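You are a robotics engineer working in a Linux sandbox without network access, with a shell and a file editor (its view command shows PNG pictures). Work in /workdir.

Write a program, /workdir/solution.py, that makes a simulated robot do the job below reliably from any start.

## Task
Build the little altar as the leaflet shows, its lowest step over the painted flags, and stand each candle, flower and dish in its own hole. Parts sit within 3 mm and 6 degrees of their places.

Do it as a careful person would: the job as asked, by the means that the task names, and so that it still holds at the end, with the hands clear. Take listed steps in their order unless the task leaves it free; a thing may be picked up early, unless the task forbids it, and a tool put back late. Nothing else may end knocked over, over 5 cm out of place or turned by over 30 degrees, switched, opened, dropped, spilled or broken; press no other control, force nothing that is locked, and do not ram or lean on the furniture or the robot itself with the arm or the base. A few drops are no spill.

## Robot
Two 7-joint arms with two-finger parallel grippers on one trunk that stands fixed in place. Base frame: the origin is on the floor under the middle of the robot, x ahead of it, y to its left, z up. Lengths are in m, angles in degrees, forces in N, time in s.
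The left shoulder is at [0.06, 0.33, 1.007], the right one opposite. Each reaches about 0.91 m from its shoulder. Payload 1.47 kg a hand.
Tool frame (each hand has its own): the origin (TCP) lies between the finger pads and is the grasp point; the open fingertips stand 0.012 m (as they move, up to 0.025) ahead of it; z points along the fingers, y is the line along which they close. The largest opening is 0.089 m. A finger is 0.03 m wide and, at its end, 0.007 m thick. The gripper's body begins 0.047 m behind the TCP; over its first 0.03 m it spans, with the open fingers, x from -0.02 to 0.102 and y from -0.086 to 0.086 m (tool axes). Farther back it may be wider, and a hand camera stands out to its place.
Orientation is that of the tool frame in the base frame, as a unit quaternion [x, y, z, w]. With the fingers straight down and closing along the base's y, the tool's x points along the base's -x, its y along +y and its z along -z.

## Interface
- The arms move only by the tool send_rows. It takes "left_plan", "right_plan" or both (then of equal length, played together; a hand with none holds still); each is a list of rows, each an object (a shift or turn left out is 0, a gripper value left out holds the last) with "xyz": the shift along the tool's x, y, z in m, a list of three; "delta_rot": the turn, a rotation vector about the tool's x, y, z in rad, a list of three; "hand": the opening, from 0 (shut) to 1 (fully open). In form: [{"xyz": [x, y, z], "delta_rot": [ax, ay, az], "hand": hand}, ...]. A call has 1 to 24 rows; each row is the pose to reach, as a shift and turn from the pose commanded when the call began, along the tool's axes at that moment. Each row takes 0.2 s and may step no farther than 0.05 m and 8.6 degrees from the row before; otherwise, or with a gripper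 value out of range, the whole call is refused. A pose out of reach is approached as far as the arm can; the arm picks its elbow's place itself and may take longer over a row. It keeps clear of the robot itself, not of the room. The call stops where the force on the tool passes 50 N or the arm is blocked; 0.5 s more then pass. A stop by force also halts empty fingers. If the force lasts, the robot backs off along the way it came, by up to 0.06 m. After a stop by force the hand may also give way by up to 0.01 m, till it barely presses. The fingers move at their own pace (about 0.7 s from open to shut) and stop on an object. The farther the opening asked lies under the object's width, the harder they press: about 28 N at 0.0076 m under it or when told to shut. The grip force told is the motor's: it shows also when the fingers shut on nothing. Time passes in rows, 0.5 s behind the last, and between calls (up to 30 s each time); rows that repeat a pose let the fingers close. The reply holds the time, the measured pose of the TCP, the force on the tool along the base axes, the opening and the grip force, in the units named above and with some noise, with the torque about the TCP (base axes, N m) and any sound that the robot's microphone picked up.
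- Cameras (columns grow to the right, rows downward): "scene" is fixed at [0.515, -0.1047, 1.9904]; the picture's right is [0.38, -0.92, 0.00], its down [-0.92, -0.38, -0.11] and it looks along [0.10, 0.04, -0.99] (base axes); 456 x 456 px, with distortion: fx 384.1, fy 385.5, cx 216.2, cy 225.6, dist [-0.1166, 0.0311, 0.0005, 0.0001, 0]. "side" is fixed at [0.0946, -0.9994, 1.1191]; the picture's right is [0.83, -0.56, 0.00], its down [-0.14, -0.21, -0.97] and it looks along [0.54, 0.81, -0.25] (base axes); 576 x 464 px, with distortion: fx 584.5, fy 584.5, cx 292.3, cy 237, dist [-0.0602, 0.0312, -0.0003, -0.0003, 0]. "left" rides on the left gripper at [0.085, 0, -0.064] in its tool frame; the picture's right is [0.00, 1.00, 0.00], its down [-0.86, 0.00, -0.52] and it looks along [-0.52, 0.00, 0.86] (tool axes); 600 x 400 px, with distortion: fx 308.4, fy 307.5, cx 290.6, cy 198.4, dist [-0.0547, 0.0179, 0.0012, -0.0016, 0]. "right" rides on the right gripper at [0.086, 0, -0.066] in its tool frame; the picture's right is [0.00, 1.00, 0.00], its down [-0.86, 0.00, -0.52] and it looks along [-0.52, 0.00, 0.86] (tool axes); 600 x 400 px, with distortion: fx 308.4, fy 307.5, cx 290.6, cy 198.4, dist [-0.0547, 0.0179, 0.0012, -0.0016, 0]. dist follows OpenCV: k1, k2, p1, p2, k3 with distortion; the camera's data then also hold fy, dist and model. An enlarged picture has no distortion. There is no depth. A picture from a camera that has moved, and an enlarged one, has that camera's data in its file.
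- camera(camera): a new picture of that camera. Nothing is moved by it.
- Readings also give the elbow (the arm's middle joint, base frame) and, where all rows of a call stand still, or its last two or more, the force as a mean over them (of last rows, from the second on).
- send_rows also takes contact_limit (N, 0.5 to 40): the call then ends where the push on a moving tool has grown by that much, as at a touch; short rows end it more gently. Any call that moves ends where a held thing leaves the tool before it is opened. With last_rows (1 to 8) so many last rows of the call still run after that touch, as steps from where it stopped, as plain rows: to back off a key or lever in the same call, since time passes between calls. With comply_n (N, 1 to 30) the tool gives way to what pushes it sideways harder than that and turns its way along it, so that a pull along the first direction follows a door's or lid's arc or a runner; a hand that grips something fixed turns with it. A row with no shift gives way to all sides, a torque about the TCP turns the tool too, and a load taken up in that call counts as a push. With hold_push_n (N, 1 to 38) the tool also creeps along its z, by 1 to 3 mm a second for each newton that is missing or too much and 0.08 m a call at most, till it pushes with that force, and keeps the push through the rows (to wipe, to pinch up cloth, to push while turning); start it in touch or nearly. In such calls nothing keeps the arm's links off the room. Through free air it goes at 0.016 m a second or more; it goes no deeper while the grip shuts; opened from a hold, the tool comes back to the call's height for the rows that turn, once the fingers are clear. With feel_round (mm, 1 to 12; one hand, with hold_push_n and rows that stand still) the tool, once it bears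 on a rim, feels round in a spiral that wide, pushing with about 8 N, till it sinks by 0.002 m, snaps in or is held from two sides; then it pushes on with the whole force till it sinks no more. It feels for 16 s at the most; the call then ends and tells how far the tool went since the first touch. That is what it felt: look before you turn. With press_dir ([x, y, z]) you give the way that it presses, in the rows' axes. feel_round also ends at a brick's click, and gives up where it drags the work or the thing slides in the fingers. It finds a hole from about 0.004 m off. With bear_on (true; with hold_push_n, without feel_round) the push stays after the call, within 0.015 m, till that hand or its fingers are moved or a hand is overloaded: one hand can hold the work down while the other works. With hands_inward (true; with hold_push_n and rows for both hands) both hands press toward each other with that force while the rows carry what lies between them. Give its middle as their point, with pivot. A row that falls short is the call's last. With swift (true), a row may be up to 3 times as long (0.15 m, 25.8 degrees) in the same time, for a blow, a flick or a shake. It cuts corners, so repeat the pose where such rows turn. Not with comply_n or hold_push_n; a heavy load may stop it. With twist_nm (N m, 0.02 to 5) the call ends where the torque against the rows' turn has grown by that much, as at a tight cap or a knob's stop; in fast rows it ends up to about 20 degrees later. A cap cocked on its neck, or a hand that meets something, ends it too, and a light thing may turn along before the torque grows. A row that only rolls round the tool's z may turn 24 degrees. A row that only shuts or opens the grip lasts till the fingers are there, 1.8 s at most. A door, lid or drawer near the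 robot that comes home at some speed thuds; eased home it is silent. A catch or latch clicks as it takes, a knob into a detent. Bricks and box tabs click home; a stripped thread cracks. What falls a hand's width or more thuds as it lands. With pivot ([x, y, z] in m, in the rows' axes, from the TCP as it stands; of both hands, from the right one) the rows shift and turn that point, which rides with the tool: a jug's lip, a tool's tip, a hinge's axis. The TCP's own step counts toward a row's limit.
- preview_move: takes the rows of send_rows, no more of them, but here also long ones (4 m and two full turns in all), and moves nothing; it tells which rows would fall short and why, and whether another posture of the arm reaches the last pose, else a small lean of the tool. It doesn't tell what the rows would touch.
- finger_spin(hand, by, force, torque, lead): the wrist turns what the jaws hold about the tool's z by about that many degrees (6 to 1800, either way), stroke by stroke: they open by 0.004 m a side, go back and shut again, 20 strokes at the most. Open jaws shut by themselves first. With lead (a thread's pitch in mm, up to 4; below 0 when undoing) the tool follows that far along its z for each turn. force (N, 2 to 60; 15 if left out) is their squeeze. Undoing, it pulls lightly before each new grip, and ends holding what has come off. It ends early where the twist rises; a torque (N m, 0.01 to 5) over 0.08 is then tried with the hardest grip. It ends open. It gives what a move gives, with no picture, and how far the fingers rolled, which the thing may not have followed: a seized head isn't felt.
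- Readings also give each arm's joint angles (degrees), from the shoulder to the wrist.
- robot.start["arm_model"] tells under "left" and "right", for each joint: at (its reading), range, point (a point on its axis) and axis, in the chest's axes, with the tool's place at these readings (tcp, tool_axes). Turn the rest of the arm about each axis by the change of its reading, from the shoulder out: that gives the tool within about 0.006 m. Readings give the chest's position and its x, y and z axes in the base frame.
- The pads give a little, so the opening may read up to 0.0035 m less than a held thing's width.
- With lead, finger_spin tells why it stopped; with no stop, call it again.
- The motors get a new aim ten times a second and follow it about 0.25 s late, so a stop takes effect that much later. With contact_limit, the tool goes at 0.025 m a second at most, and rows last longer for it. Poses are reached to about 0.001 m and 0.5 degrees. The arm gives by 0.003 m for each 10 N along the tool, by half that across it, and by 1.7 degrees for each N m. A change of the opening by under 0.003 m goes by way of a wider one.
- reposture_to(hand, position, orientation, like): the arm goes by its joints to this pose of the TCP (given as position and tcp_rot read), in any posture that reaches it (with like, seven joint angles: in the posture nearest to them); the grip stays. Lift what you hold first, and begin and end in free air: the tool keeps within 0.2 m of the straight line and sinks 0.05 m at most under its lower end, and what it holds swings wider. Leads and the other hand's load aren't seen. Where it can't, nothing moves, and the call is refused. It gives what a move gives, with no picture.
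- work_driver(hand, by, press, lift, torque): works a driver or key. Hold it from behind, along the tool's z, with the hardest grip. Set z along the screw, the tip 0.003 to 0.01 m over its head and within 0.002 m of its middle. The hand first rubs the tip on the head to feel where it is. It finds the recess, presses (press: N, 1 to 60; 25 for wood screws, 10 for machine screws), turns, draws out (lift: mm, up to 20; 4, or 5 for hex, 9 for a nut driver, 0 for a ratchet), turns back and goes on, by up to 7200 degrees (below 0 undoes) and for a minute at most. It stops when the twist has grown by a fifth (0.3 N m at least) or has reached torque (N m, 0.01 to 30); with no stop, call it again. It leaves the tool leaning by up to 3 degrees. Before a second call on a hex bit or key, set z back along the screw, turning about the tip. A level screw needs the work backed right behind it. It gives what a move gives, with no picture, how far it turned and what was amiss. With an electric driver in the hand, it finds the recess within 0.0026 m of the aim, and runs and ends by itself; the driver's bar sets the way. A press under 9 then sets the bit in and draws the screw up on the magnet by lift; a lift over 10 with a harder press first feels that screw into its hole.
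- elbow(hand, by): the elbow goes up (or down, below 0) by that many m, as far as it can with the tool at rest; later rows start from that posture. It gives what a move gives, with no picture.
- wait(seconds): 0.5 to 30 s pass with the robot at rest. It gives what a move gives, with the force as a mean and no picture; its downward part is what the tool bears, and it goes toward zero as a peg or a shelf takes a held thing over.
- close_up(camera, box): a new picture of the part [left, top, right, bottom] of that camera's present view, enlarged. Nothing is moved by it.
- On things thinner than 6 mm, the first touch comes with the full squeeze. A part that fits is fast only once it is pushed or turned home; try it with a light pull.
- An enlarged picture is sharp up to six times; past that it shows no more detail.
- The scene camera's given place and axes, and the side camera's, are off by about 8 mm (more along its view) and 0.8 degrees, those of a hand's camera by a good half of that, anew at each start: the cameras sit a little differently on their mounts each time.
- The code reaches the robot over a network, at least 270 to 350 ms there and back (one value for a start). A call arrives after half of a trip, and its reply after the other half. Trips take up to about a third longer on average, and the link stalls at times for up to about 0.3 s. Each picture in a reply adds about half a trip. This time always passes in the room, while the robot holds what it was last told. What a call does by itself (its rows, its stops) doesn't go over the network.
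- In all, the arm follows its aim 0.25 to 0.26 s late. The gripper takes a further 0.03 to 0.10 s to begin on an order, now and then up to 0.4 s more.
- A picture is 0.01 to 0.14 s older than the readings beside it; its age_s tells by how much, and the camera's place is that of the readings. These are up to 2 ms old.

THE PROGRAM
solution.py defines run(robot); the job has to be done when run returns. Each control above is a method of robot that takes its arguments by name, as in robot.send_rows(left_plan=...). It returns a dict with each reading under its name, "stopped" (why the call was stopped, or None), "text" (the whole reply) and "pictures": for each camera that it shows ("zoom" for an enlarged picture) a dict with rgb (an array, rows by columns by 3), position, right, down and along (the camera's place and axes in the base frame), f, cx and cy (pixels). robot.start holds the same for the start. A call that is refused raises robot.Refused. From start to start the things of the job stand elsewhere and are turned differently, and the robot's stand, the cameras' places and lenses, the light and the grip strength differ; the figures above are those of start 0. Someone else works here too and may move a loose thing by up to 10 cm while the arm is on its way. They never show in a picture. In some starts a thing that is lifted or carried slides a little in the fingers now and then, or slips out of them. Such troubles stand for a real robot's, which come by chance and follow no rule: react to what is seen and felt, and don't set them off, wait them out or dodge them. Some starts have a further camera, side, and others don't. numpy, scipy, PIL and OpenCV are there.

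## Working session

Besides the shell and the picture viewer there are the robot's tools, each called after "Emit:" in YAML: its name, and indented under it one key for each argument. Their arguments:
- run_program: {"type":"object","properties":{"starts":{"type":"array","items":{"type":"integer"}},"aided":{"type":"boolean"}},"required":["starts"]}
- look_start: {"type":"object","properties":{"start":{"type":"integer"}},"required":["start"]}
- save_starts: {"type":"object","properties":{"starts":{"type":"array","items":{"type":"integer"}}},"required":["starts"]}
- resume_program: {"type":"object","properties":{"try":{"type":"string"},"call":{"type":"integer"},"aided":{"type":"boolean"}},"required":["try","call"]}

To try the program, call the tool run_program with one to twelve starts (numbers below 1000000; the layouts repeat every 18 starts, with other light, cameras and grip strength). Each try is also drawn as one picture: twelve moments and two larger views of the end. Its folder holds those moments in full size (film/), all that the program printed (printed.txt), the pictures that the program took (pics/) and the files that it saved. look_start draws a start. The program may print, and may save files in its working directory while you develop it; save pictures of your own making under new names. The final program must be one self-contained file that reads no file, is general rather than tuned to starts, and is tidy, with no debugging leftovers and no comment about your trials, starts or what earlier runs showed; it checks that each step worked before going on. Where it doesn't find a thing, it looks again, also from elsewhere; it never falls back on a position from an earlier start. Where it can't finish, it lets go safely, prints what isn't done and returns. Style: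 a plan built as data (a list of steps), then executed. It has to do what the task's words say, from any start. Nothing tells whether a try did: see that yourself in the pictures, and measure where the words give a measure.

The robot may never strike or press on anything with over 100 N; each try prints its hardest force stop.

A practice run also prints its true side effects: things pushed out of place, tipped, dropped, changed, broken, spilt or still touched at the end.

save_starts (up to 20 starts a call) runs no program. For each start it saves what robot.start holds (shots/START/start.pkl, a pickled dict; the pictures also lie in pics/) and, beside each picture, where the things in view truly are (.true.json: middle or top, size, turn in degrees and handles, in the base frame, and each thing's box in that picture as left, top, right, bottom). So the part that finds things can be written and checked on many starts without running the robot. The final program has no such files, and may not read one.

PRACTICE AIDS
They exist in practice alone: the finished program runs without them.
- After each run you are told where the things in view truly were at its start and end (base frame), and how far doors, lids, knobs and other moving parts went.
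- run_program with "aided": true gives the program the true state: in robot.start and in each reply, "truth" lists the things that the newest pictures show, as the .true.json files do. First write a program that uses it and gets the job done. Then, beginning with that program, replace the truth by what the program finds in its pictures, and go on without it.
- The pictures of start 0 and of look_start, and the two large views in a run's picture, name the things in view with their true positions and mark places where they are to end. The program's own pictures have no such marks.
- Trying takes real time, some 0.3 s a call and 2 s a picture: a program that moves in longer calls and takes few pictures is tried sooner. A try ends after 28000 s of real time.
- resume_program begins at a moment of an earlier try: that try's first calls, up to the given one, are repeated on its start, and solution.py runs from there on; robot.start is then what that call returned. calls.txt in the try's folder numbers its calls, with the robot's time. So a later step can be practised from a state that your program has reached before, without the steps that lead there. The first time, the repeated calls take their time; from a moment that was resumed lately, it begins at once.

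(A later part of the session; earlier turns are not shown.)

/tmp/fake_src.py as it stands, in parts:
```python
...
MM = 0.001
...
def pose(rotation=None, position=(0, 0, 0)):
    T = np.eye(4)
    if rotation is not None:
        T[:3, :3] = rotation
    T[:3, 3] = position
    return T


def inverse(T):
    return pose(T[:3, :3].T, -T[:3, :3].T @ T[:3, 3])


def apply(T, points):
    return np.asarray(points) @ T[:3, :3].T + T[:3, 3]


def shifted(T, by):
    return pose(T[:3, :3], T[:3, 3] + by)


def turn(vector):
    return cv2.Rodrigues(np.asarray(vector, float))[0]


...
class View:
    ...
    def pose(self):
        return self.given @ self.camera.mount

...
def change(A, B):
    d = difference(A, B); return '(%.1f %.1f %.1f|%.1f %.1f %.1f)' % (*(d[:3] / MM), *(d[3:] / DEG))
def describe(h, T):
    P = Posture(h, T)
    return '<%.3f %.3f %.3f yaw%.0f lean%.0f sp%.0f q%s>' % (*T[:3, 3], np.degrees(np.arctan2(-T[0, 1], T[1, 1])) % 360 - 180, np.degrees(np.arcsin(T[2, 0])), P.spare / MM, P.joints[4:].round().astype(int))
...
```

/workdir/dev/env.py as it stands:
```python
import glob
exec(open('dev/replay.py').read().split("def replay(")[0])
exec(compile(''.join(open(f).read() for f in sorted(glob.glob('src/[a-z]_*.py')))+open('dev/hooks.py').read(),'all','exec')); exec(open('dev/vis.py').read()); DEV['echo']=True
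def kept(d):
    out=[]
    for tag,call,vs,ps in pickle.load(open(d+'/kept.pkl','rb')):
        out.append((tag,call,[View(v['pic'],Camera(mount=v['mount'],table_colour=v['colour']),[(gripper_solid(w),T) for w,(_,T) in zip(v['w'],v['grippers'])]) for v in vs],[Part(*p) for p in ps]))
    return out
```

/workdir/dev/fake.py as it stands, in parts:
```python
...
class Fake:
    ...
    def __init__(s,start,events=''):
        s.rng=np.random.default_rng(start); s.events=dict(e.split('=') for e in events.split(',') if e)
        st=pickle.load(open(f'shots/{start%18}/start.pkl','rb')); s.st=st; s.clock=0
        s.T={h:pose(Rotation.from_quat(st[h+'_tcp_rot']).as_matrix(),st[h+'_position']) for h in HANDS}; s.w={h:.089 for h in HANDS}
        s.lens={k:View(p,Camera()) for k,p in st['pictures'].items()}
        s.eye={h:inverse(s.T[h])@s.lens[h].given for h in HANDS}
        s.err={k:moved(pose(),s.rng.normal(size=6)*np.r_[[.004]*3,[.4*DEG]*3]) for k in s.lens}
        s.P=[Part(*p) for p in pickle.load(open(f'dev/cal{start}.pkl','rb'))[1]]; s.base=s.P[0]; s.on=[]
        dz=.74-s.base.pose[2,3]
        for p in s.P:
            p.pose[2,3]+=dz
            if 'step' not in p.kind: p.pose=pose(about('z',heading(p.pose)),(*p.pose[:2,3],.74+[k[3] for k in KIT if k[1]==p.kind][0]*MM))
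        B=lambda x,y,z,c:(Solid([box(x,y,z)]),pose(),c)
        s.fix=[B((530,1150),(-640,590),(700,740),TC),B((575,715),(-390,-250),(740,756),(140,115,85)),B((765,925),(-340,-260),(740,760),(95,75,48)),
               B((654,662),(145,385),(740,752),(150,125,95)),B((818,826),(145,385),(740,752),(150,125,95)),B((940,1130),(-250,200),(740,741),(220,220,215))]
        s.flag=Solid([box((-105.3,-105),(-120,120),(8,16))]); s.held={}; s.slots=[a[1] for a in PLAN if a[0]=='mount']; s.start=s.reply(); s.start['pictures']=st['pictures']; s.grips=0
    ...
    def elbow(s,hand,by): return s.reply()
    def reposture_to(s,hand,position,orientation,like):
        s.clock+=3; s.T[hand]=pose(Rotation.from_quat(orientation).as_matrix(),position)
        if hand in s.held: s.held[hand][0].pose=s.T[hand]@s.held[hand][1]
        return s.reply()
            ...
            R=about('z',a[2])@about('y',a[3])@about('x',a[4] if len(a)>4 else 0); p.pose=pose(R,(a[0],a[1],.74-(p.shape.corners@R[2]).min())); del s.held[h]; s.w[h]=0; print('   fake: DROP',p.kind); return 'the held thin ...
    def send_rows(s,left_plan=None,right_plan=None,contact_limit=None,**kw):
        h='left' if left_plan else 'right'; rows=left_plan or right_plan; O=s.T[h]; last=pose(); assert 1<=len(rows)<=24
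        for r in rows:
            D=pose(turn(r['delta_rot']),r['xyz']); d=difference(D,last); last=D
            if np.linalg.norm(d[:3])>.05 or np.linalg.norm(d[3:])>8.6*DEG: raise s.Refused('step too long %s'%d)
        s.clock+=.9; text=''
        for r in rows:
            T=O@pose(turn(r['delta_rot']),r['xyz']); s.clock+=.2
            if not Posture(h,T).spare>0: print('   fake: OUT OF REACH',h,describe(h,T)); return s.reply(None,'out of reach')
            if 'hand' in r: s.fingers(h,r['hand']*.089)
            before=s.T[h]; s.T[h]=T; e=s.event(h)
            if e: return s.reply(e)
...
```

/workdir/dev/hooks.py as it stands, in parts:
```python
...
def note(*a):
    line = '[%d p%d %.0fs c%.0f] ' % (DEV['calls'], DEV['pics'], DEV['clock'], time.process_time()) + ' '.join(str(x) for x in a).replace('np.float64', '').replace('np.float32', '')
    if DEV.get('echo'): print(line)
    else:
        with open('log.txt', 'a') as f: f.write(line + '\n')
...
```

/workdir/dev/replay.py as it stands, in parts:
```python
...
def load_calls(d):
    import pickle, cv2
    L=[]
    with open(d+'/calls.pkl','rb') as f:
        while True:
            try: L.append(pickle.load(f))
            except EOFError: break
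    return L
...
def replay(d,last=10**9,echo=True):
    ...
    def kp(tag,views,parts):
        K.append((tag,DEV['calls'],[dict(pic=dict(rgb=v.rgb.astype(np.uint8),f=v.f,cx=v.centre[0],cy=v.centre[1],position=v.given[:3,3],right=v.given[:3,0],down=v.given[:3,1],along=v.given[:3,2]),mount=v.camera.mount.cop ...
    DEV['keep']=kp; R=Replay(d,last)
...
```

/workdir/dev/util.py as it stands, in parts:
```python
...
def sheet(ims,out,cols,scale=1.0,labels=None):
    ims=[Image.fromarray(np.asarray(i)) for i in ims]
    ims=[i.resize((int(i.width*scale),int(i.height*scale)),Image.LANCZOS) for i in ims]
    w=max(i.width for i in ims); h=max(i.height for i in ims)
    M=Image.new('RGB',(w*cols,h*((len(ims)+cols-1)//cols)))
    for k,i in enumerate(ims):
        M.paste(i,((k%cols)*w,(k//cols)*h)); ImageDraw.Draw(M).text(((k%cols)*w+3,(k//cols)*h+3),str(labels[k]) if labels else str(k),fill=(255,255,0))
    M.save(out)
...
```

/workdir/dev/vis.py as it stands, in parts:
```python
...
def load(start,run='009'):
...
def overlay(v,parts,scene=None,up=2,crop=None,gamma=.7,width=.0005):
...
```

View /workdir/v/a.png

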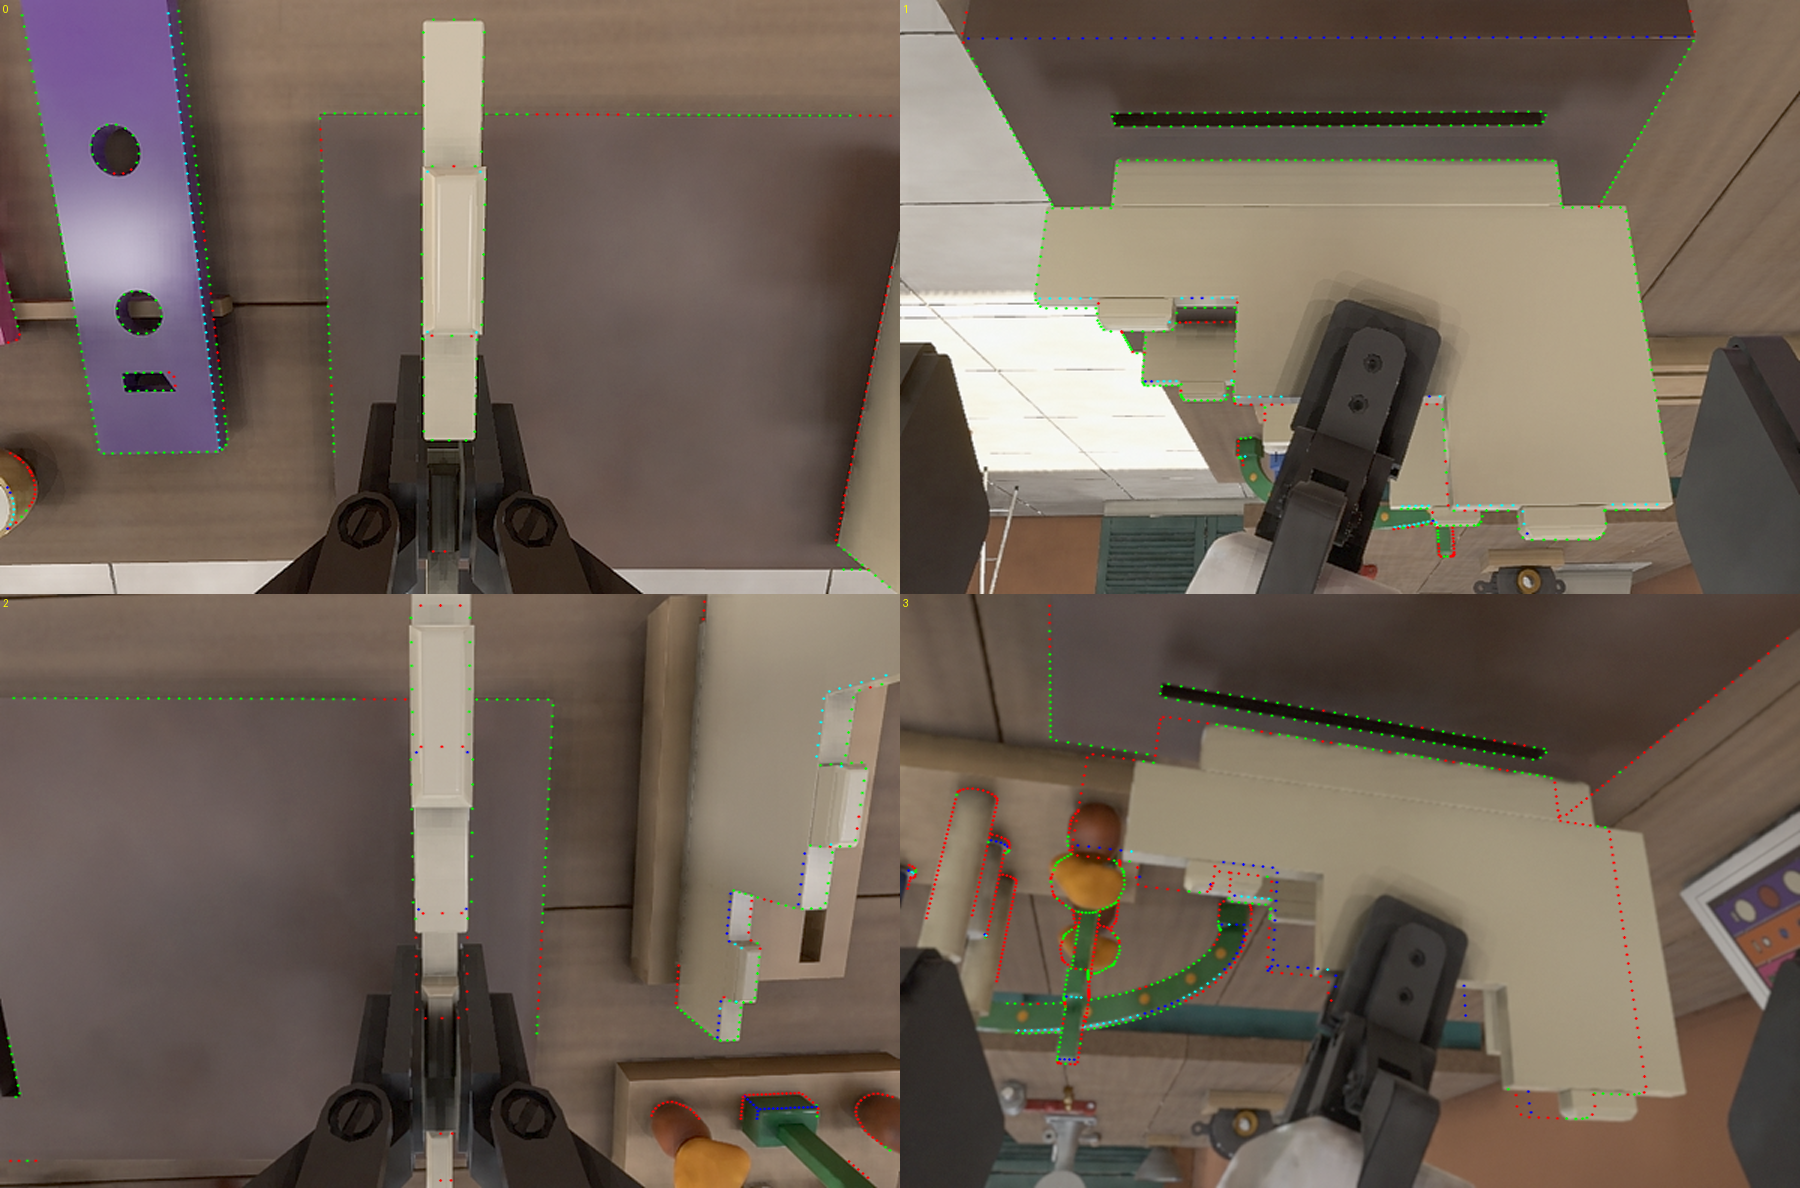

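```bash
cd /workdir && cat > /tmp/a.py <<'EOF'
exec(open('dev/env.py').read())
L=load_calls('runs/010_start0'); C={}; 
M=lambda r,h: pose(Rotation.from_quat(r[h+'_tcp_rot']).as_matrix(),r[h+'_position'])
for i,(n,kw,r) in enumerate(L):
    if n=='reposture_to': C[kw['hand']]=pose(Rotation.from_quat(kw['orientation']).as_matrix(),kw['position']); h=kw['hand']
    elif n=='send_rows':
        h='left' if 'left_plan' in kw else 'right'; row=kw[h+'_plan'][-1]; prev=C[h]
        C[h]=C[h]@pose(turn(row['delta_rot']),row['xyz'])
        if r['stopped']: C[h]=M(r,h)
    else: continue
    if 126<i<156 or 272<i<297: print(i,h[0],len(kw.get(h+'_plan',[])),'cl' if 'contact_limit' in kw else '  ',change(C[h],prev),'err',change(M(r,h),C[h]),'STOP' if r['stopped'] else '')
EOF
python3 /tmp/a.py; for s in 21 52 5; do sed -n '2,11p' runs/010_start$s/log.txt | cut -d' ' -f5- | tr -d '()' | tr '\n' ' ' | cut -c1-700; echo; done
```

```text
127 r 21    (310.3 -111.5 -123.4|-29.5 -11.8 132.3) err (0.7 -0.4 -0.1|-0.1 -0.2 0.1) 
130 r 3    (16.5 0.5 2.7|0.3 0.0 -0.2) err (0.7 -0.1 -0.7|0.0 -0.0 -0.2) 
131 r 3    (-0.2 -0.2 0.5|-0.1 -0.1 0.3) err (1.0 0.2 -0.0|0.2 -0.0 -0.1) 
132 r 3    (-0.3 -0.3 -0.7|-0.2 0.0 -0.2) err (0.1 0.2 0.4|-0.1 -0.2 0.1) 
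133 r 3    (0.9 0.0 -0.4|0.3 0.1 -0.2) err (0.4 0.1 0.2|-0.0 -0.1 -0.2) 
134 r 16 cl (-0.5 0.1 -69.8|-0.1 -0.1 0.3) err (-0.5 -0.7 0.1|0.2 -0.0 -0.0) 
135 r 2    (0.0 0.0 0.0|0.0 0.0 0.0) err (-0.4 0.1 0.1|0.3 -0.2 0.0) 
136 r 10 cl (0.1 0.1 30.0|0.0 0.0 0.0) err (-0.1 0.4 -0.0|0.2 -0.0 -0.0) 
137 r 18    (-214.5 311.9 4.1|-0.1 -0.1 -1.2) err (0.1 -1.5 -0.2|0.1 0.2 0.2) 
138 l 9    (-149.3 -17.6 237.2|1.5 -10.2 -15.1) err (2.9 1.7 0.8|-0.2 0.3 0.4) 
139 l 0    (-147.2 -15.5 238.0|1.2 -9.8 -15.0) err (0.0 0.1 0.1|-0.0 0.2 0.1) 
140 l 15    (210.1 -218.9 -140.9|-33.0 32.7 85.4) err (0.3 -0.6 0.3|-0.0 -0.0 -0.2) 
144 r 3    (-1.8 3.0 -2.2|1.0 0.3 -0.1) err (-0.1 -0.8 0.1|-0.0 -0.1 -0.3) 
145 r 3    (0.3 -1.0 -7.4|0.1 -0.1 0.4) err (0.8 -1.0 -0.1|-0.1 -0.1 -0.1) 
146 r 3    (-0.9 0.1 0.2|0.1 -0.1 -0.1) err (0.3 -0.6 -0.1|-0.2 -0.0 -0.0) 
147 r 3    (0.5 -0.4 0.0|0.1 -0.1 -0.1) err (-0.3 -0.2 -0.3|-0.3 0.0 0.1) 
148 r 16 cl (0.7 -0.2 -4.7|-0.0 -0.2 0.0) err (0.0 0.0 0.0|0.0 0.0 0.0) STOP
149 r 14 cl (-0.5 -0.6 0.2|0.0 0.0 0.0) err (0.0 0.0 0.0|0.0 0.0 0.0) STOP
150 r 4    (0.0 0.2 6.4|-0.2 0.2 -0.0) err (-0.5 -0.3 -0.6|0.2 -0.1 0.0) 
154 r 3    (1.0 0.3 6.0|0.1 0.1 0.0) err (-0.3 0.0 -1.0|0.0 -0.1 0.0) 
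155 r 3    (-0.2 -0.4 -6.7|0.1 0.1 0.0) err (0.1 0.1 -1.0|-0.1 -0.2 -0.0) 
273 l 3    (0.5 0.1 -39.0|-0.3 0.1 -0.1) err (-0.6 -2.0 2.2|-0.0 -0.1 0.0) 
274 l 3    (0.0 0.2 -1.7|-0.3 0.1 -0.1) err (-0.5 -1.6 1.9|-0.2 0.0 -0.3) 
275 l 3    (-0.1 -0.4 0.3|0.2 -0.2 0.3) err (-0.5 -1.3 1.4|-0.3 0.2 -0.1) 
276 l 3    (0.0 -0.4 0.5|0.2 -0.2 -0.1) err (-0.6 -1.0 1.0|-0.4 -0.1 -0.0) 
277 l 8 cl (0.0 -0.1 -29.6|0.0 0.3 -0.1) err (0.0 -1.9 1.0|-0.1 0.2 -0.3) 
278 l 2    (0.0 0.0 0.0|0.0 0.0 0.0) err (-0.2 -1.9 1.3|0.0 0.2 -0.3) 
279 l 8 cl (-0.1 0.0 20.0|0.0 0.0 0.0) err (-0.1 -1.7 0.7|-0.1 0.1 -0.3) 
280 r 14    (-216.9 -459.9 156.4|-0.2 10.1 1.3) err (0.8 1.0 -1.8|0.1 0.0 -0.0) 
281 l 18    (-154.3 -225.7 60.6|-0.1 0.0 -90.7) err (-0.9 -0.2 2.1|0.1 0.1 -0.3) 
282 l 3    (-0.2 -1.0 -1.1|-0.2 -0.0 -0.1) err (-0.8 -0.5 2.2|-0.3 -0.1 -0.2) 
283 l 3    (-0.0 0.3 -0.1|0.4 0.2 -0.1) err (-0.7 -0.9 2.1|-0.2 -0.1 -0.1) 
284 l 3    (-0.1 0.4 0.2|-0.2 -0.0 -0.1) err (-0.7 -1.3 1.9|-0.0 -0.1 -0.1) 
285 l 6 cl (-0.1 0.4 -19.8|-0.2 -0.0 -0.1) err (-1.1 -0.5 1.2|0.1 -0.1 -0.0) 
286 r 24    (-11.0 345.3 -107.9|-60.8 -2.0 161.9) err (0.7 -0.2 0.3|-0.0 0.2 0.1) 
287 r 3    (-0.5 14.4 -4.5|-3.8 -0.9 6.1) err (-1.0 -0.7 -0.8|-0.0 -0.0 -0.3) 
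291 l 3    (-0.3 -1.1 0.5|0.2 -0.1 -0.0) err (-0.4 -0.0 1.7|-0.1 0.0 -0.0) 
292 l 3    (-0.7 -0.0 -7.2|0.2 -0.1 -0.0) err (-0.9 -0.5 1.4|-0.3 0.2 0.0) 
293 l 3    (0.5 0.4 0.3|0.2 -0.1 -0.0) err (-0.5 -0.2 0.9|-0.2 0.1 -0.3) 
294 l 3    (-0.4 -0.3 0.5|-0.1 0.0 0.3) err (-1.2 -0.9 1.0|-0.1 0.1 -0.3) 
295 l 11 cl (-0.2 -0.7 -12.5|-0.3 0.1 -0.3) err (0.0 0.0 0.0|0.0 0.0 0.0) STOP
296 l 2    (0.0 0.0 0.0|0.0 0.0 0.0) err (0.0 -0.1 0.0|0.0 0.0 0.0) 
wood side [0.92, 0.26, 0.12] yellow marigold [0.67, 0.61] green arch [0.84, 0.11] green cross [0.66, 0.1] blue candle [0.7, 0.69, 0.13] cream bowl [0.75, 0.69, 0.37] red pot [0.57, 0.32] white candle [0.77, 0.71, 0.39] wood post [0.66, 0.58, 0.21] survey ['base', 0.74, 'purp', 0.89, 'pink', 0.94, 'oran', 0.88, 'side', 0.94, 'side', 0.34, 'mari', 0.72, 'mari', 0.69, 'arch', 0.85, 'cros', 0.7, 'cand', 0.7, 'cand', 0.7, 'bowl', 0.81, 'bowl', 0.78, 'pot', 0.61, 'cand', 0.77, 'cand', 0.79, 'post', 0.68, 'post', 0.64] 

wood side [0.87, 0.52, 0.42] yellow marigold [0.69, 0.65] green arch [0.86, 0.15] green cross [0.72, 0.22] blue candle [0.71, 0.68, 0.14] cream bowl [0.78, 0.75, 0.39] red pot [0.58, 0.15] white candle [0.76, 0.71, 0.58] wood post [0.65, 0.64, 0.25] survey ['base', 0.73, 'purp', 0.94, 'pink', 0.94, 'oran', 0.88, 'side', 0.87, 'side', 0.51, 'mari', 0.73, 'mari', 0.71, 'arch', 0.87, 'cros', 0.73, 'cand', 0.71, 'cand', 0.71, 'bowl', 0.82, 'bowl', 0.8, 'pot', 0.67, 'cand', 0.79, 'cand', 0.8, 'post', 0.67, 'post', 0.65] 

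wood side [0.9, 0.65, 0.17] yellow marigold [0.7, 0.62] green arch [0.82, 0.22] green cross [0.69, 0.28] blue candle [0.68, 0.67, 0.17] cream bowl [0.72, 0.72, 0.28] red pot [0.57, 0.21] white candle [0.69, 0.67, 0.66] wood post [0.66, 0.65, 0.27] survey ['base', 0.71, 'purp', 0.85, 'pink', 0.86, 'oran', 0.94, 'side', 0.88, 'side', 0.86, 'mari', 0.64, 'mari', 0.58, 'arch', 0.81, 'cros', 0.57, 'cand', 0.54, 'cand', 0.56, 'bowl', 0.67, 'bowl', 0.67, 'pot', 0.52, 'cand', 0.59, 'cand', 0.51, 'post', 0.58, 'post', 0.53] 
```

```bash
cd /workdir && for s in 0 5; do cut -c1-170 runs/010_start$s/log.txt | sed 's/stopped in row \([0-9]*\).*/row \1/' | sed -n '/green arch at/,$p' | head -20; done; grep -B4 -A6 "shut to 0" runs/010_start5/log.txt | cut -c1-170
cat > /tmp/a.py <<'EOF'
exec(open('dev/env.py').read())
ims=[]
K=kept('runs/010_start0')
for tag,call,V,P in K[-8:]: print(tag,call)
for tag,call,V,P in K[-6:-3]: ims+=[overlay(v,P,up=1) for v in V]
sheet(ims,'v/a.png',2)
EOF
python3 /tmp/a.py; ls runs/010_start0/film
```

```text
[497 p91 923s c71] == mount green arch at (60, 0, 190)
[497 p91 923s c72] take arch right 2.7 <0.668 -0.467 0.812 yaw22 lean20 sp162 q[ 25  29 -58]> <0.687 -0.061 1.002 yaw89 lean20 sp32 q[ 20  76 -76]>
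[500 p92 928s c72] refit arch 0.9 (-0.2 -0.5 -0.5|0.0 0.0 -0.1)
[506 p92 940s c72] grip 0.008 [-1.5, -0.2, 0.0] (0.8 0.0 0.7|-0.0 0.2 0.2)
[511 p92 959s c72] watch True <0.525 -0.060 1.074 yaw180 lean-32 sp138 q[ -29   53 -119]>
[514 p94 960s c73] gauge 0.87 (0.0 0.1 -0.6|0.1 -0.3 -0.0) 0.72 (0.2 1.1 -0.5|0.0 0.0 0.2)
[519 p94 970s c73] lower (1.1 1.4 -1.0|-0.0 -0.2 0.1) [-0.5, -0.3, 3.2] None
[524 p96 976s c73] misfit 0.92 (1.2 0.7 -0.7|-0.1 -0.2 -0.1)
[524 p96 976s c73] == mount white candle at (0, 72, 90)
[524 p96 976s c80] take candle right 2.1 <0.595 -0.270 0.795 yaw95 lean-0 sp186 q[  0  42 -88]> <0.628 0.012 0.869 yaw179 lean-0 sp52 q[   0   67 -148]>
[527 p97 988s c80] refit candle 0.7 (0.5 -0.7 -0.5|-0.0 -0.0 0.3)
[533 p97 999s c80] grip 0.0142 [0.6, -0.4, -0.1] (1.0 1.0 0.9|0.3 0.1 -0.3)
[542 p97 1025s c81] watch True <0.629 0.176 0.976 yaw90 lean-32 sp120 q[35 67 80]>
[545 p99 1027s c82] gauge 0.41 (-0.0 -0.2 2.8|-0.1 -1.3 -0.0) 0.83 (-0.1 0.0 0.3|0.0 -0.0 -0.3)
[550 p99 1036s c82] lower (0.1 -0.4 4.1|0.1 -0.3 0.0) [1.5, -0.7, 0.3] row 10
[551 p99 1038s c82] lower (0.4 0.2 4.2|-0.1 0.0 -0.1) [-0.4, -0.1, 0.8] row 6
[555 p101 1041s c82] gauge 0.41 (-0.2 0.1 0.7|-0.2 -0.1 -0.0) 0.82 (0.1 0.1 0.2|0.0 -0.0 0.1)
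[560 p101 1051s c82] lower (-0.1 1.1 4.9|0.2 -0.4 -0.2) [0.7, 0.4, 1.4] row 10
[561 p101 1052s c82] lower (-0.2 0.7 4.8|0.1 -0.4 0.1) [2.0, 0.0, -0.7] row 5
[565 p103 1056s c82] gauge 0.44 (0.1 -0.1 -0.1|-0.1 0.1 -0.0) 0.83 (-0.1 -0.2 0.2|0.0 -0.0 -0.0)
[423 p76 859s c82] == mount green arch at (60, 0, 190)
[423 p76 859s c83] take arch right 2.6 <0.755 -0.495 0.813 yaw-9 lean20 sp90 q[ 3 31 -8]> <0.688 -0.065 1.004 yaw89 lean20 sp30 q[ 20  77 -76]>
[426 p77 864s c83] refit arch 0.89 (0.1 0.4 -0.6|0.0 0.0 0.0)
[432 p77 876s c83] grip 0.0078 [-0.3, -0.6, -0.1] (-1.7 0.8 1.2|-0.3 0.2 -0.3)
[437 p77 895s c84] watch True <0.529 -0.067 1.076 yaw180 lean-32 sp130 q[ -29   54 -119]>
[440 p79 896s c84] gauge 0.86 (0.4 2.1 -1.0|0.2 0.2 -0.1) 0.69 (0.2 0.3 -0.5|0.0 0.0 -0.0)
[445 p79 906s c84] lower (-0.3 -0.2 -0.6|-0.0 -0.2 -0.2) [-0.5, -0.5, 3.0] None
[450 p81 912s c84] misfit 0.9 (0.8 -0.6 -0.6|-0.2 -0.1 -0.0)
[450 p81 912s c84] == mount white candle at (0, 72, 90)
[450 p81 912s c89] take candle right 2.1 <0.595 -0.270 0.796 yaw89 lean0 sp185 q[  0  42 -83]> <0.629 0.008 0.870 yaw179 lean-0 sp53 q[   0   67 -148]>
[453 p82 922s c89] refit candle 0.68 (0.8 -0.5 -0.4|-0.0 -0.0 0.0)
[459 p82 933s c89] grip 0.0139 [-1.6, 0.3, 0.2] (0.1 -1.7 -1.2|0.2 0.4 0.4)
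[468 p82 960s c90] watch True <0.629 0.166 0.978 yaw90 lean-32 sp117 q[35 68 81]>
[471 p84 961s c90] gauge 0.37 (-0.6 0.1 6.3|-0.0 -0.2 0.0) 0.71 (-0.8 0.4 0.4|-0.0 -0.0 0.3)
[476 p84 971s c90] lower (1.0 0.4 3.8|-0.0 0.1 -0.3) [0.3, 0.0, 0.6] row 10
[477 p84 972s c90] lower (0.2 -0.1 3.7|0.2 -0.3 0.2) [-0.1, 0.4, 0.1] row 5
[481 p86 976s c91] gauge 0.37 (0.2 0.2 0.2|-0.0 -0.6 0.0) 0.69 (0.1 -0.0 0.2|-0.0 -0.0 -0.2)
[486 p86 985s c91] lower (-0.1 0.1 3.8|-0.3 -0.2 -0.2) [0.0, 0.2, 0.8] row 10
[487 p86 987s c91] lower (-0.2 0.2 3.8|0.2 -0.1 -0.2) [-0.3, -0.1, 0.2] row 5
[491 p88 990s c91] gauge 0.34 (-0.3 0.1 0.8|-0.0 -0.2 -0.0) 0.66 (-0.7 0.1 0.2|-0.0 -0.0 0.2)
[88 p21 200s c53] park bowl [ 0.568 -0.5  ]
[88 p21 200s c53] take bowl right 0.1 <0.570 -0.139 0.773 yaw31 lean0 sp180 q[  0  39 -10]> <0.568 -0.500 0.773 yaw-15 lean0 sp189 q[ 0 39 -4]>
[91 p22 205s c53] refit bowl 0.68 (0.8 -0.4 1.2|-0.0 0.0 0.1)
[97 p22 216s c54] grip 0.0 [-0.1, 0.5, 0.1] (0.9 -1.5 2.5|-0.1 0.2 0.2)
[98 p22 217s c54] TROUBLE the fingers shut to 0 mm on the bowl
[98 p22 217s c54] goal [ 0.624 -0.065  0.74 ] (-151.7 -11.8 -0.3|0.0 -0.0 -11.6)
[98 p22 217s c55] park bowl [ 0.568 -0.5  ]
[98 p22 217s c55] take bowl right 0.1 <0.571 -0.139 0.774 yaw31 lean0 sp180 q[  0  40 -10]> <0.568 -0.500 0.773 yaw-15 lean0 sp189 q[ 0 39 -4]>
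[102 p23 224s c55] refit bowl 0.0 (-0.1 0.1 -0.0|-0.0 -0.0 0.0)
[117 p26 261s c56] find bowl [((0.84), '(9.7 -80.1 -1.6|-0.0 0.0 -1.9)'), ((0.17), '(-76.8 105.4 -3.4|-0.0 0.0 1.2)'), ((0.17), '(-75.8 150.5 2.4|-0.0 0.0 -1.1)')]
[117 p26 261s c57] take bowl right 0.5 <0.580 -0.219 0.773 yaw-61 lean-0 sp193 q[ 0 38 73]> <0.568 -0.500 0.773 yaw-90 lean0 sp189 q[ 0 39 71]>
gauge 487
misfit 497
gauge 514
misfit 524
gauge 545
gauge 555
gauge 565
gauge 575
00_0s.png
01_41s.png
02_65s.png
03_141s.png
04_198s.png
05_282s.png
06_350s.png
07_480s.png
08_662s.png
09_862s.png
10_959s.png
11_1103s.png
```

View /workdir/v/a.png

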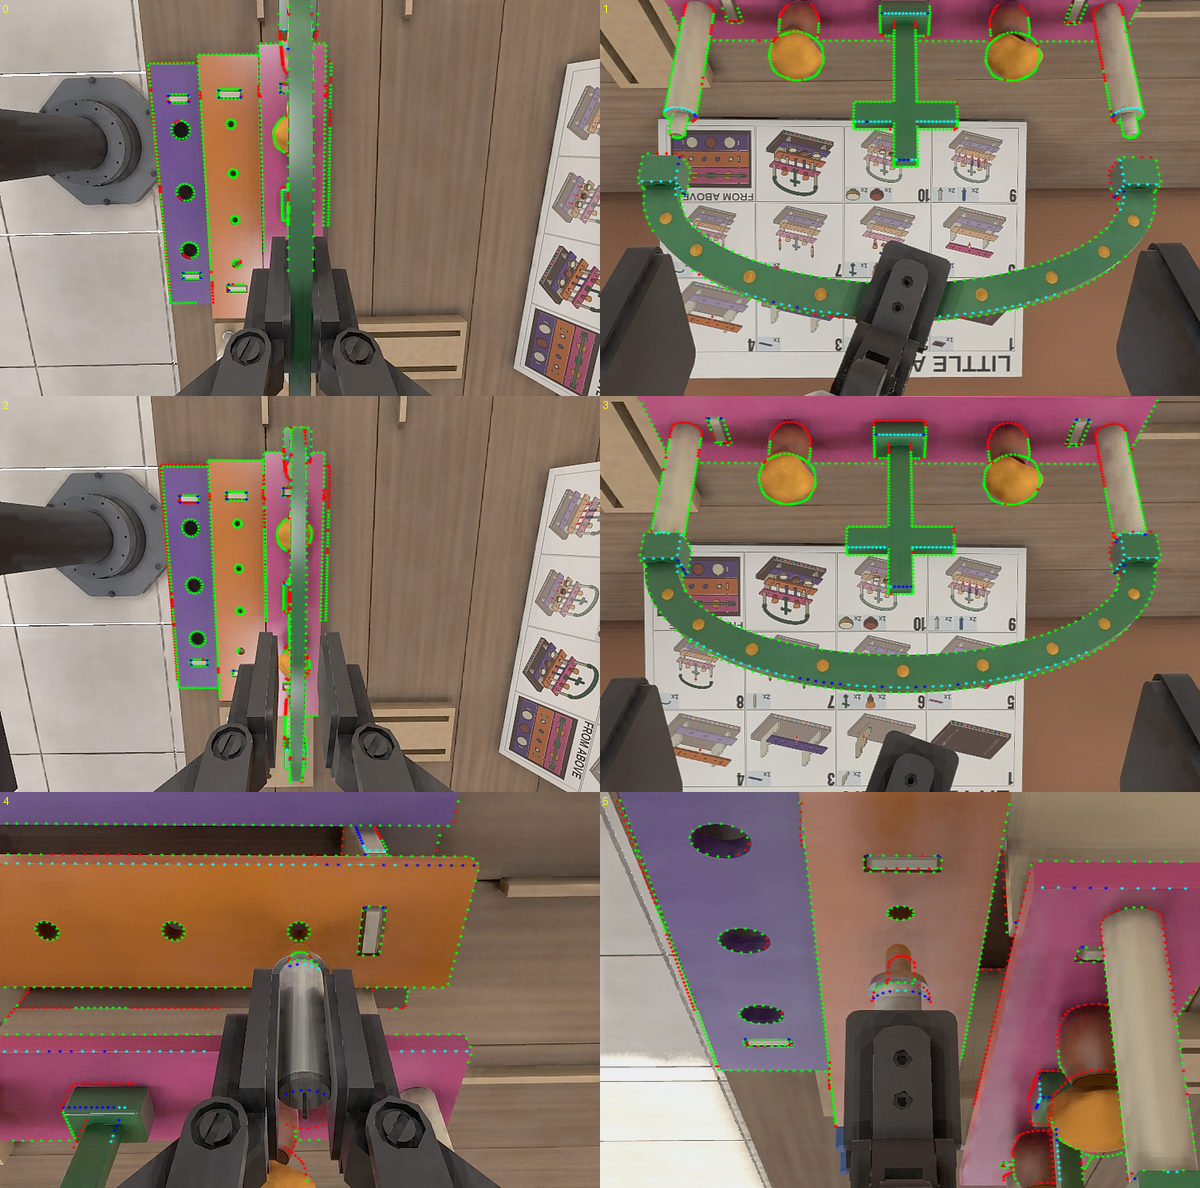

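```bash
cd /workdir && for s in 0 5; do cut -c1-170 runs/010_start$s/log.txt | sed 's/stopped in row \([0-9]*\).*/row \1/' | tail -7; done
cat > /tmp/a.py <<'EOF'
exec(open('dev/env.py').read())
M=lambda r,h: pose(Rotation.from_quat(r[h+'_tcp_rot']).as_matrix(),r[h+'_position'])
P=kept('runs/010_start0')[-1][3]; arch=[p for p in P if p.kind=='arch'][0]
for s in (0,5):
  L=load_calls(f'runs/010_start{s}')
  if s==5: arch.pose=shifted(arch.pose,[-.001,-.004,0])
  for i,(n,kw,r) in list(enumerate(L))[-16:]:
    if n=='send_rows' and 'right_plan' in kw:
        T=M(r,'right'); q=apply(inverse(T),arch.skin)/MM; q=q[np.abs(q[:,1])<50]
        print(s,i,describe('right',T),'arch x max %.1f'%q[:,0].max(),[ (y,q[np.abs(q[:,1]-y)<5][:,2].min().round()) for y in (-40,-20,0,20,40) if (np.abs(q[:,1]-y)<5).any()][2],r['right_contact_force'],'STOP' if r['stopped'] else '')
L=pickle.load(open('runs/007_start0/log.pkl','rb')); print([(k,l['tag'],l['cam']) for k,l in enumerate(L)])
EOF
python3 /tmp/a.py | sed 's/np.float64//'
```

```text
[571 p103 1067s c82] lower (0.3 1.1 4.2|-0.1 -0.2 0.0) [-0.1, 0.0, 0.8] row 6
[575 p105 1070s c82] gauge 0.44 (0.0 -0.1 0.2|-0.1 -0.8 -0.0) 0.84 (-0.1 0.4 0.1|0.0 -0.0 0.0)
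[580 p105 1080s c82] lower (0.6 1.1 4.8|0.1 -0.2 0.0) [1.4, -0.4, 0.5] row 10
[581 p105 1082s c82] lower (0.9 0.8 4.8|0.0 0.2 0.0) [0.7, -0.4, -0.3] row 5
[582 p105 1083s c82] TROUBLE the part won't go in
[588 p105 1094s c82] TROUBLE the right hand was stopped: row 7
[594 p105 1103s c82] TROUBLE the right hand was stopped: row 7
[534 p94 1057s c92] lower (-1.2 0.1 16.0|0.1 0.0 0.3) [-0.4, -0.7, 0.7] row 5
[538 p96 1060s c92] gauge 0.33 (0.1 -0.0 0.2|-0.0 -0.6 -0.0) 0.67 (0.1 0.2 0.0|-0.0 -0.0 -0.0)
[543 p96 1069s c92] lower (0.4 -1.5 4.6|-0.0 -0.4 0.2) [2.2, 1.1, 0.2] row 10
[544 p96 1071s c92] lower (0.7 -0.4 4.5|0.2 -0.2 -0.3) [-0.5, 0.5, 1.0] row 6
[548 p98 1074s c92] gauge 0.32 (0.2 -0.1 -0.1|-0.0 -2.4 -0.0) 0.73 (-0.0 0.1 -0.1|-0.0 -0.0 -0.0)
[548 p98 1074s c92] TROUBLE the part and its seat aren't both in sight
[554 p98 1086s c92] TROUBLE the right hand was stopped: row 8
0 579 <0.630 0.012 0.884 yaw179 lean2 sp41 q[   2   72 -149]> arch x max -47.4 (0, (-117.0)) [0.2, -0.1, 0.3] 
0 580 <0.630 0.014 0.871 yaw179 lean2 sp43 q[   2   70 -149]> arch x max -46.9 (0, (-129.0)) [1.4, -0.4, 0.5] STOP
0 581 <0.630 0.013 0.871 yaw179 lean2 sp42 q[   2   71 -149]> arch x max -46.1 (0, (-129.0)) [0.7, -0.4, -0.3] STOP
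0 582 <0.628 0.011 0.885 yaw179 lean2 sp42 q[   2   72 -149]> arch x max -48.8 (0, (-117.0)) [-0.2, 0.1, -0.2] 
0 583 <0.627 0.011 0.945 yaw179 lean2 sp27 q[   2   81 -149]> arch x max -51.8 (0, (-57.0)) [-0.3, -0.8, 0.0] 
0 584 <0.629 0.012 0.944 yaw179 lean2 sp27 q[   1   81 -149]> arch x max -49.8 (0, (-56.0)) [-0.2, 0.2, 1.0] 
0 585 <0.630 0.013 0.942 yaw179 lean2 sp26 q[   1   81 -149]> arch x max -49.5 (0, (-58.0)) [-0.4, -0.7, 0.2] 
0 586 <0.630 0.012 0.943 yaw179 lean2 sp25 q[   1   81 -149]> arch x max -48.9 (0, (-57.0)) [-0.4, 0.3, -0.7] 
0 587 <0.629 0.013 0.942 yaw179 lean2 sp26 q[   2   81 -149]> arch x max -50.0 (0, (-58.0)) [-0.8, 0.4, 0.1] 
0 588 <0.631 0.014 0.921 yaw179 lean1 sp34 q[   1   76 -149]> arch x max -47.6 (0, (-79.0)) [-0.2, 1.4, 0.6] STOP
0 589 <0.630 0.013 0.941 yaw179 lean2 sp27 q[   2   80 -149]> arch x max -49.3 (0, (-59.0)) [0.5, 0.2, 0.2] 
0 590 <0.630 0.013 0.942 yaw179 lean2 sp26 q[   1   81 -149]> arch x max -49.2 (0, (-58.0)) [-0.4, -0.4, 0.4] 
0 591 <0.630 0.013 0.942 yaw179 lean2 sp26 q[   1   81 -149]> arch x max -49.0 (0, (-58.0)) [-0.1, -0.8, -0.6] 
0 592 <0.628 0.012 0.942 yaw180 lean2 sp25 q[   2   82 -149]> arch x max -51.0 (0, (-58.0)) [0.3, 0.2, 0.3] 
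0 593 <0.630 0.011 0.942 yaw179 lean2 sp27 q[   1   81 -149]> arch x max -49.4 (0, (-59.0)) [0.3, -1.2, 0.6] 
0 594 <0.631 0.014 0.920 yaw179 lean1 sp34 q[   1   76 -149]> arch x max -48.0 (0, (-79.0)) [0.0, 0.4, 1.3] STOP
5 539 <0.629 0.007 0.887 yaw179 lean3 sp41 q[   2   73 -150]> arch x max -47.1 (0, (-115.0)) [0.4, 0.6, -0.2] 
5 540 <0.629 0.008 0.881 yaw179 lean3 sp41 q[   2   72 -150]> arch x max -45.9 (0, (-120.0)) [-0.2, -0.7, -0.8] 
5 541 <0.629 0.008 0.881 yaw179 lean3 sp41 q[   2   72 -149]> arch x max -45.5 (0, (-121.0)) [0.3, -1.1, -0.9] 
5 542 <0.630 0.006 0.882 yaw179 lean3 sp42 q[   2   72 -150]> arch x max -45.7 (0, (-120.0)) [-0.3, 0.2, -0.6] 
5 543 <0.630 0.005 0.869 yaw179 lean2 sp46 q[   1   70 -150]> arch x max -45.7 (0, (-133.0)) [2.2, 1.1, 0.2] STOP
5 544 <0.630 0.007 0.868 yaw179 lean2 sp45 q[   2   70 -149]> arch x max -44.9 (0, (-133.0)) [-0.5, 0.5, 1.0] STOP
5 545 <0.630 0.008 0.883 yaw179 lean3 sp39 q[   2   73 -150]> arch x max -45.6 (0, (-118.0)) [0.2, -0.8, -0.7] 
5 549 <0.629 0.007 0.943 yaw179 lean3 sp26 q[   1   82 -150]> arch x max -49.5 (0, (-58.0)) [-0.9, -0.1, -0.4] 
5 550 <0.632 0.007 0.950 yaw179 lean5 sp13 q[   3   89 -150]> arch x max -45.8 (0, (-55.0)) [-0.3, 0.1, -0.2] 
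5 551 <0.630 0.008 0.949 yaw179 lean5 sp14 q[   3   88 -150]> arch x max -47.0 (0, (-54.0)) [0.4, 0.3, -0.5] 
5 552 <0.630 0.006 0.951 yaw179 lean5 sp14 q[   3   89 -150]> arch x max -47.6 (0, (-54.0)) [0.7, 0.7, -0.2] 
5 553 <0.630 0.006 0.948 yaw179 lean5 sp14 q[   3   88 -150]> arch x max -47.4 (0, (-56.0)) [-0.5, 0.3, 0.4] 
5 554 <0.630 0.007 0.923 yaw179 lean4 sp25 q[   2   82 -150]> arch x max -46.6 (0, (-80.0)) [0.4, 0.2, 1.7] STOP
[(0, 'grip0.089', 'side'), (1, 'grip0.04', 'side'), (2, 'grip0.012', 'side'), (3, 'grip0.089', 'side'), (4, 'grip0.04', 'side'), (5, 'grip0.012', 'side'), (6, 'candle own', 'right'), (7, 'candle', 'side'), (8, 'candle', 'side'), (9, 'post own', 'right'), (10, 'post', 'side'), (11, 'post', 'side'), (12, 'side own', 'right'), (13, 'side', 'side'), (14, 'side', 'side'), (15, 'arch own', 'right'), (16, 'arch', 'side'), (17, 'arch', 'side'), (18, 'arch', 'side'), (19, 'bowl own', 'right'), (20, 'bowl', 'side'), (21, 'bowl', 'side'), (22, 'pot own', 'right'), (23, 'pot', 'side'), (24, 'pot', 'side')]
```

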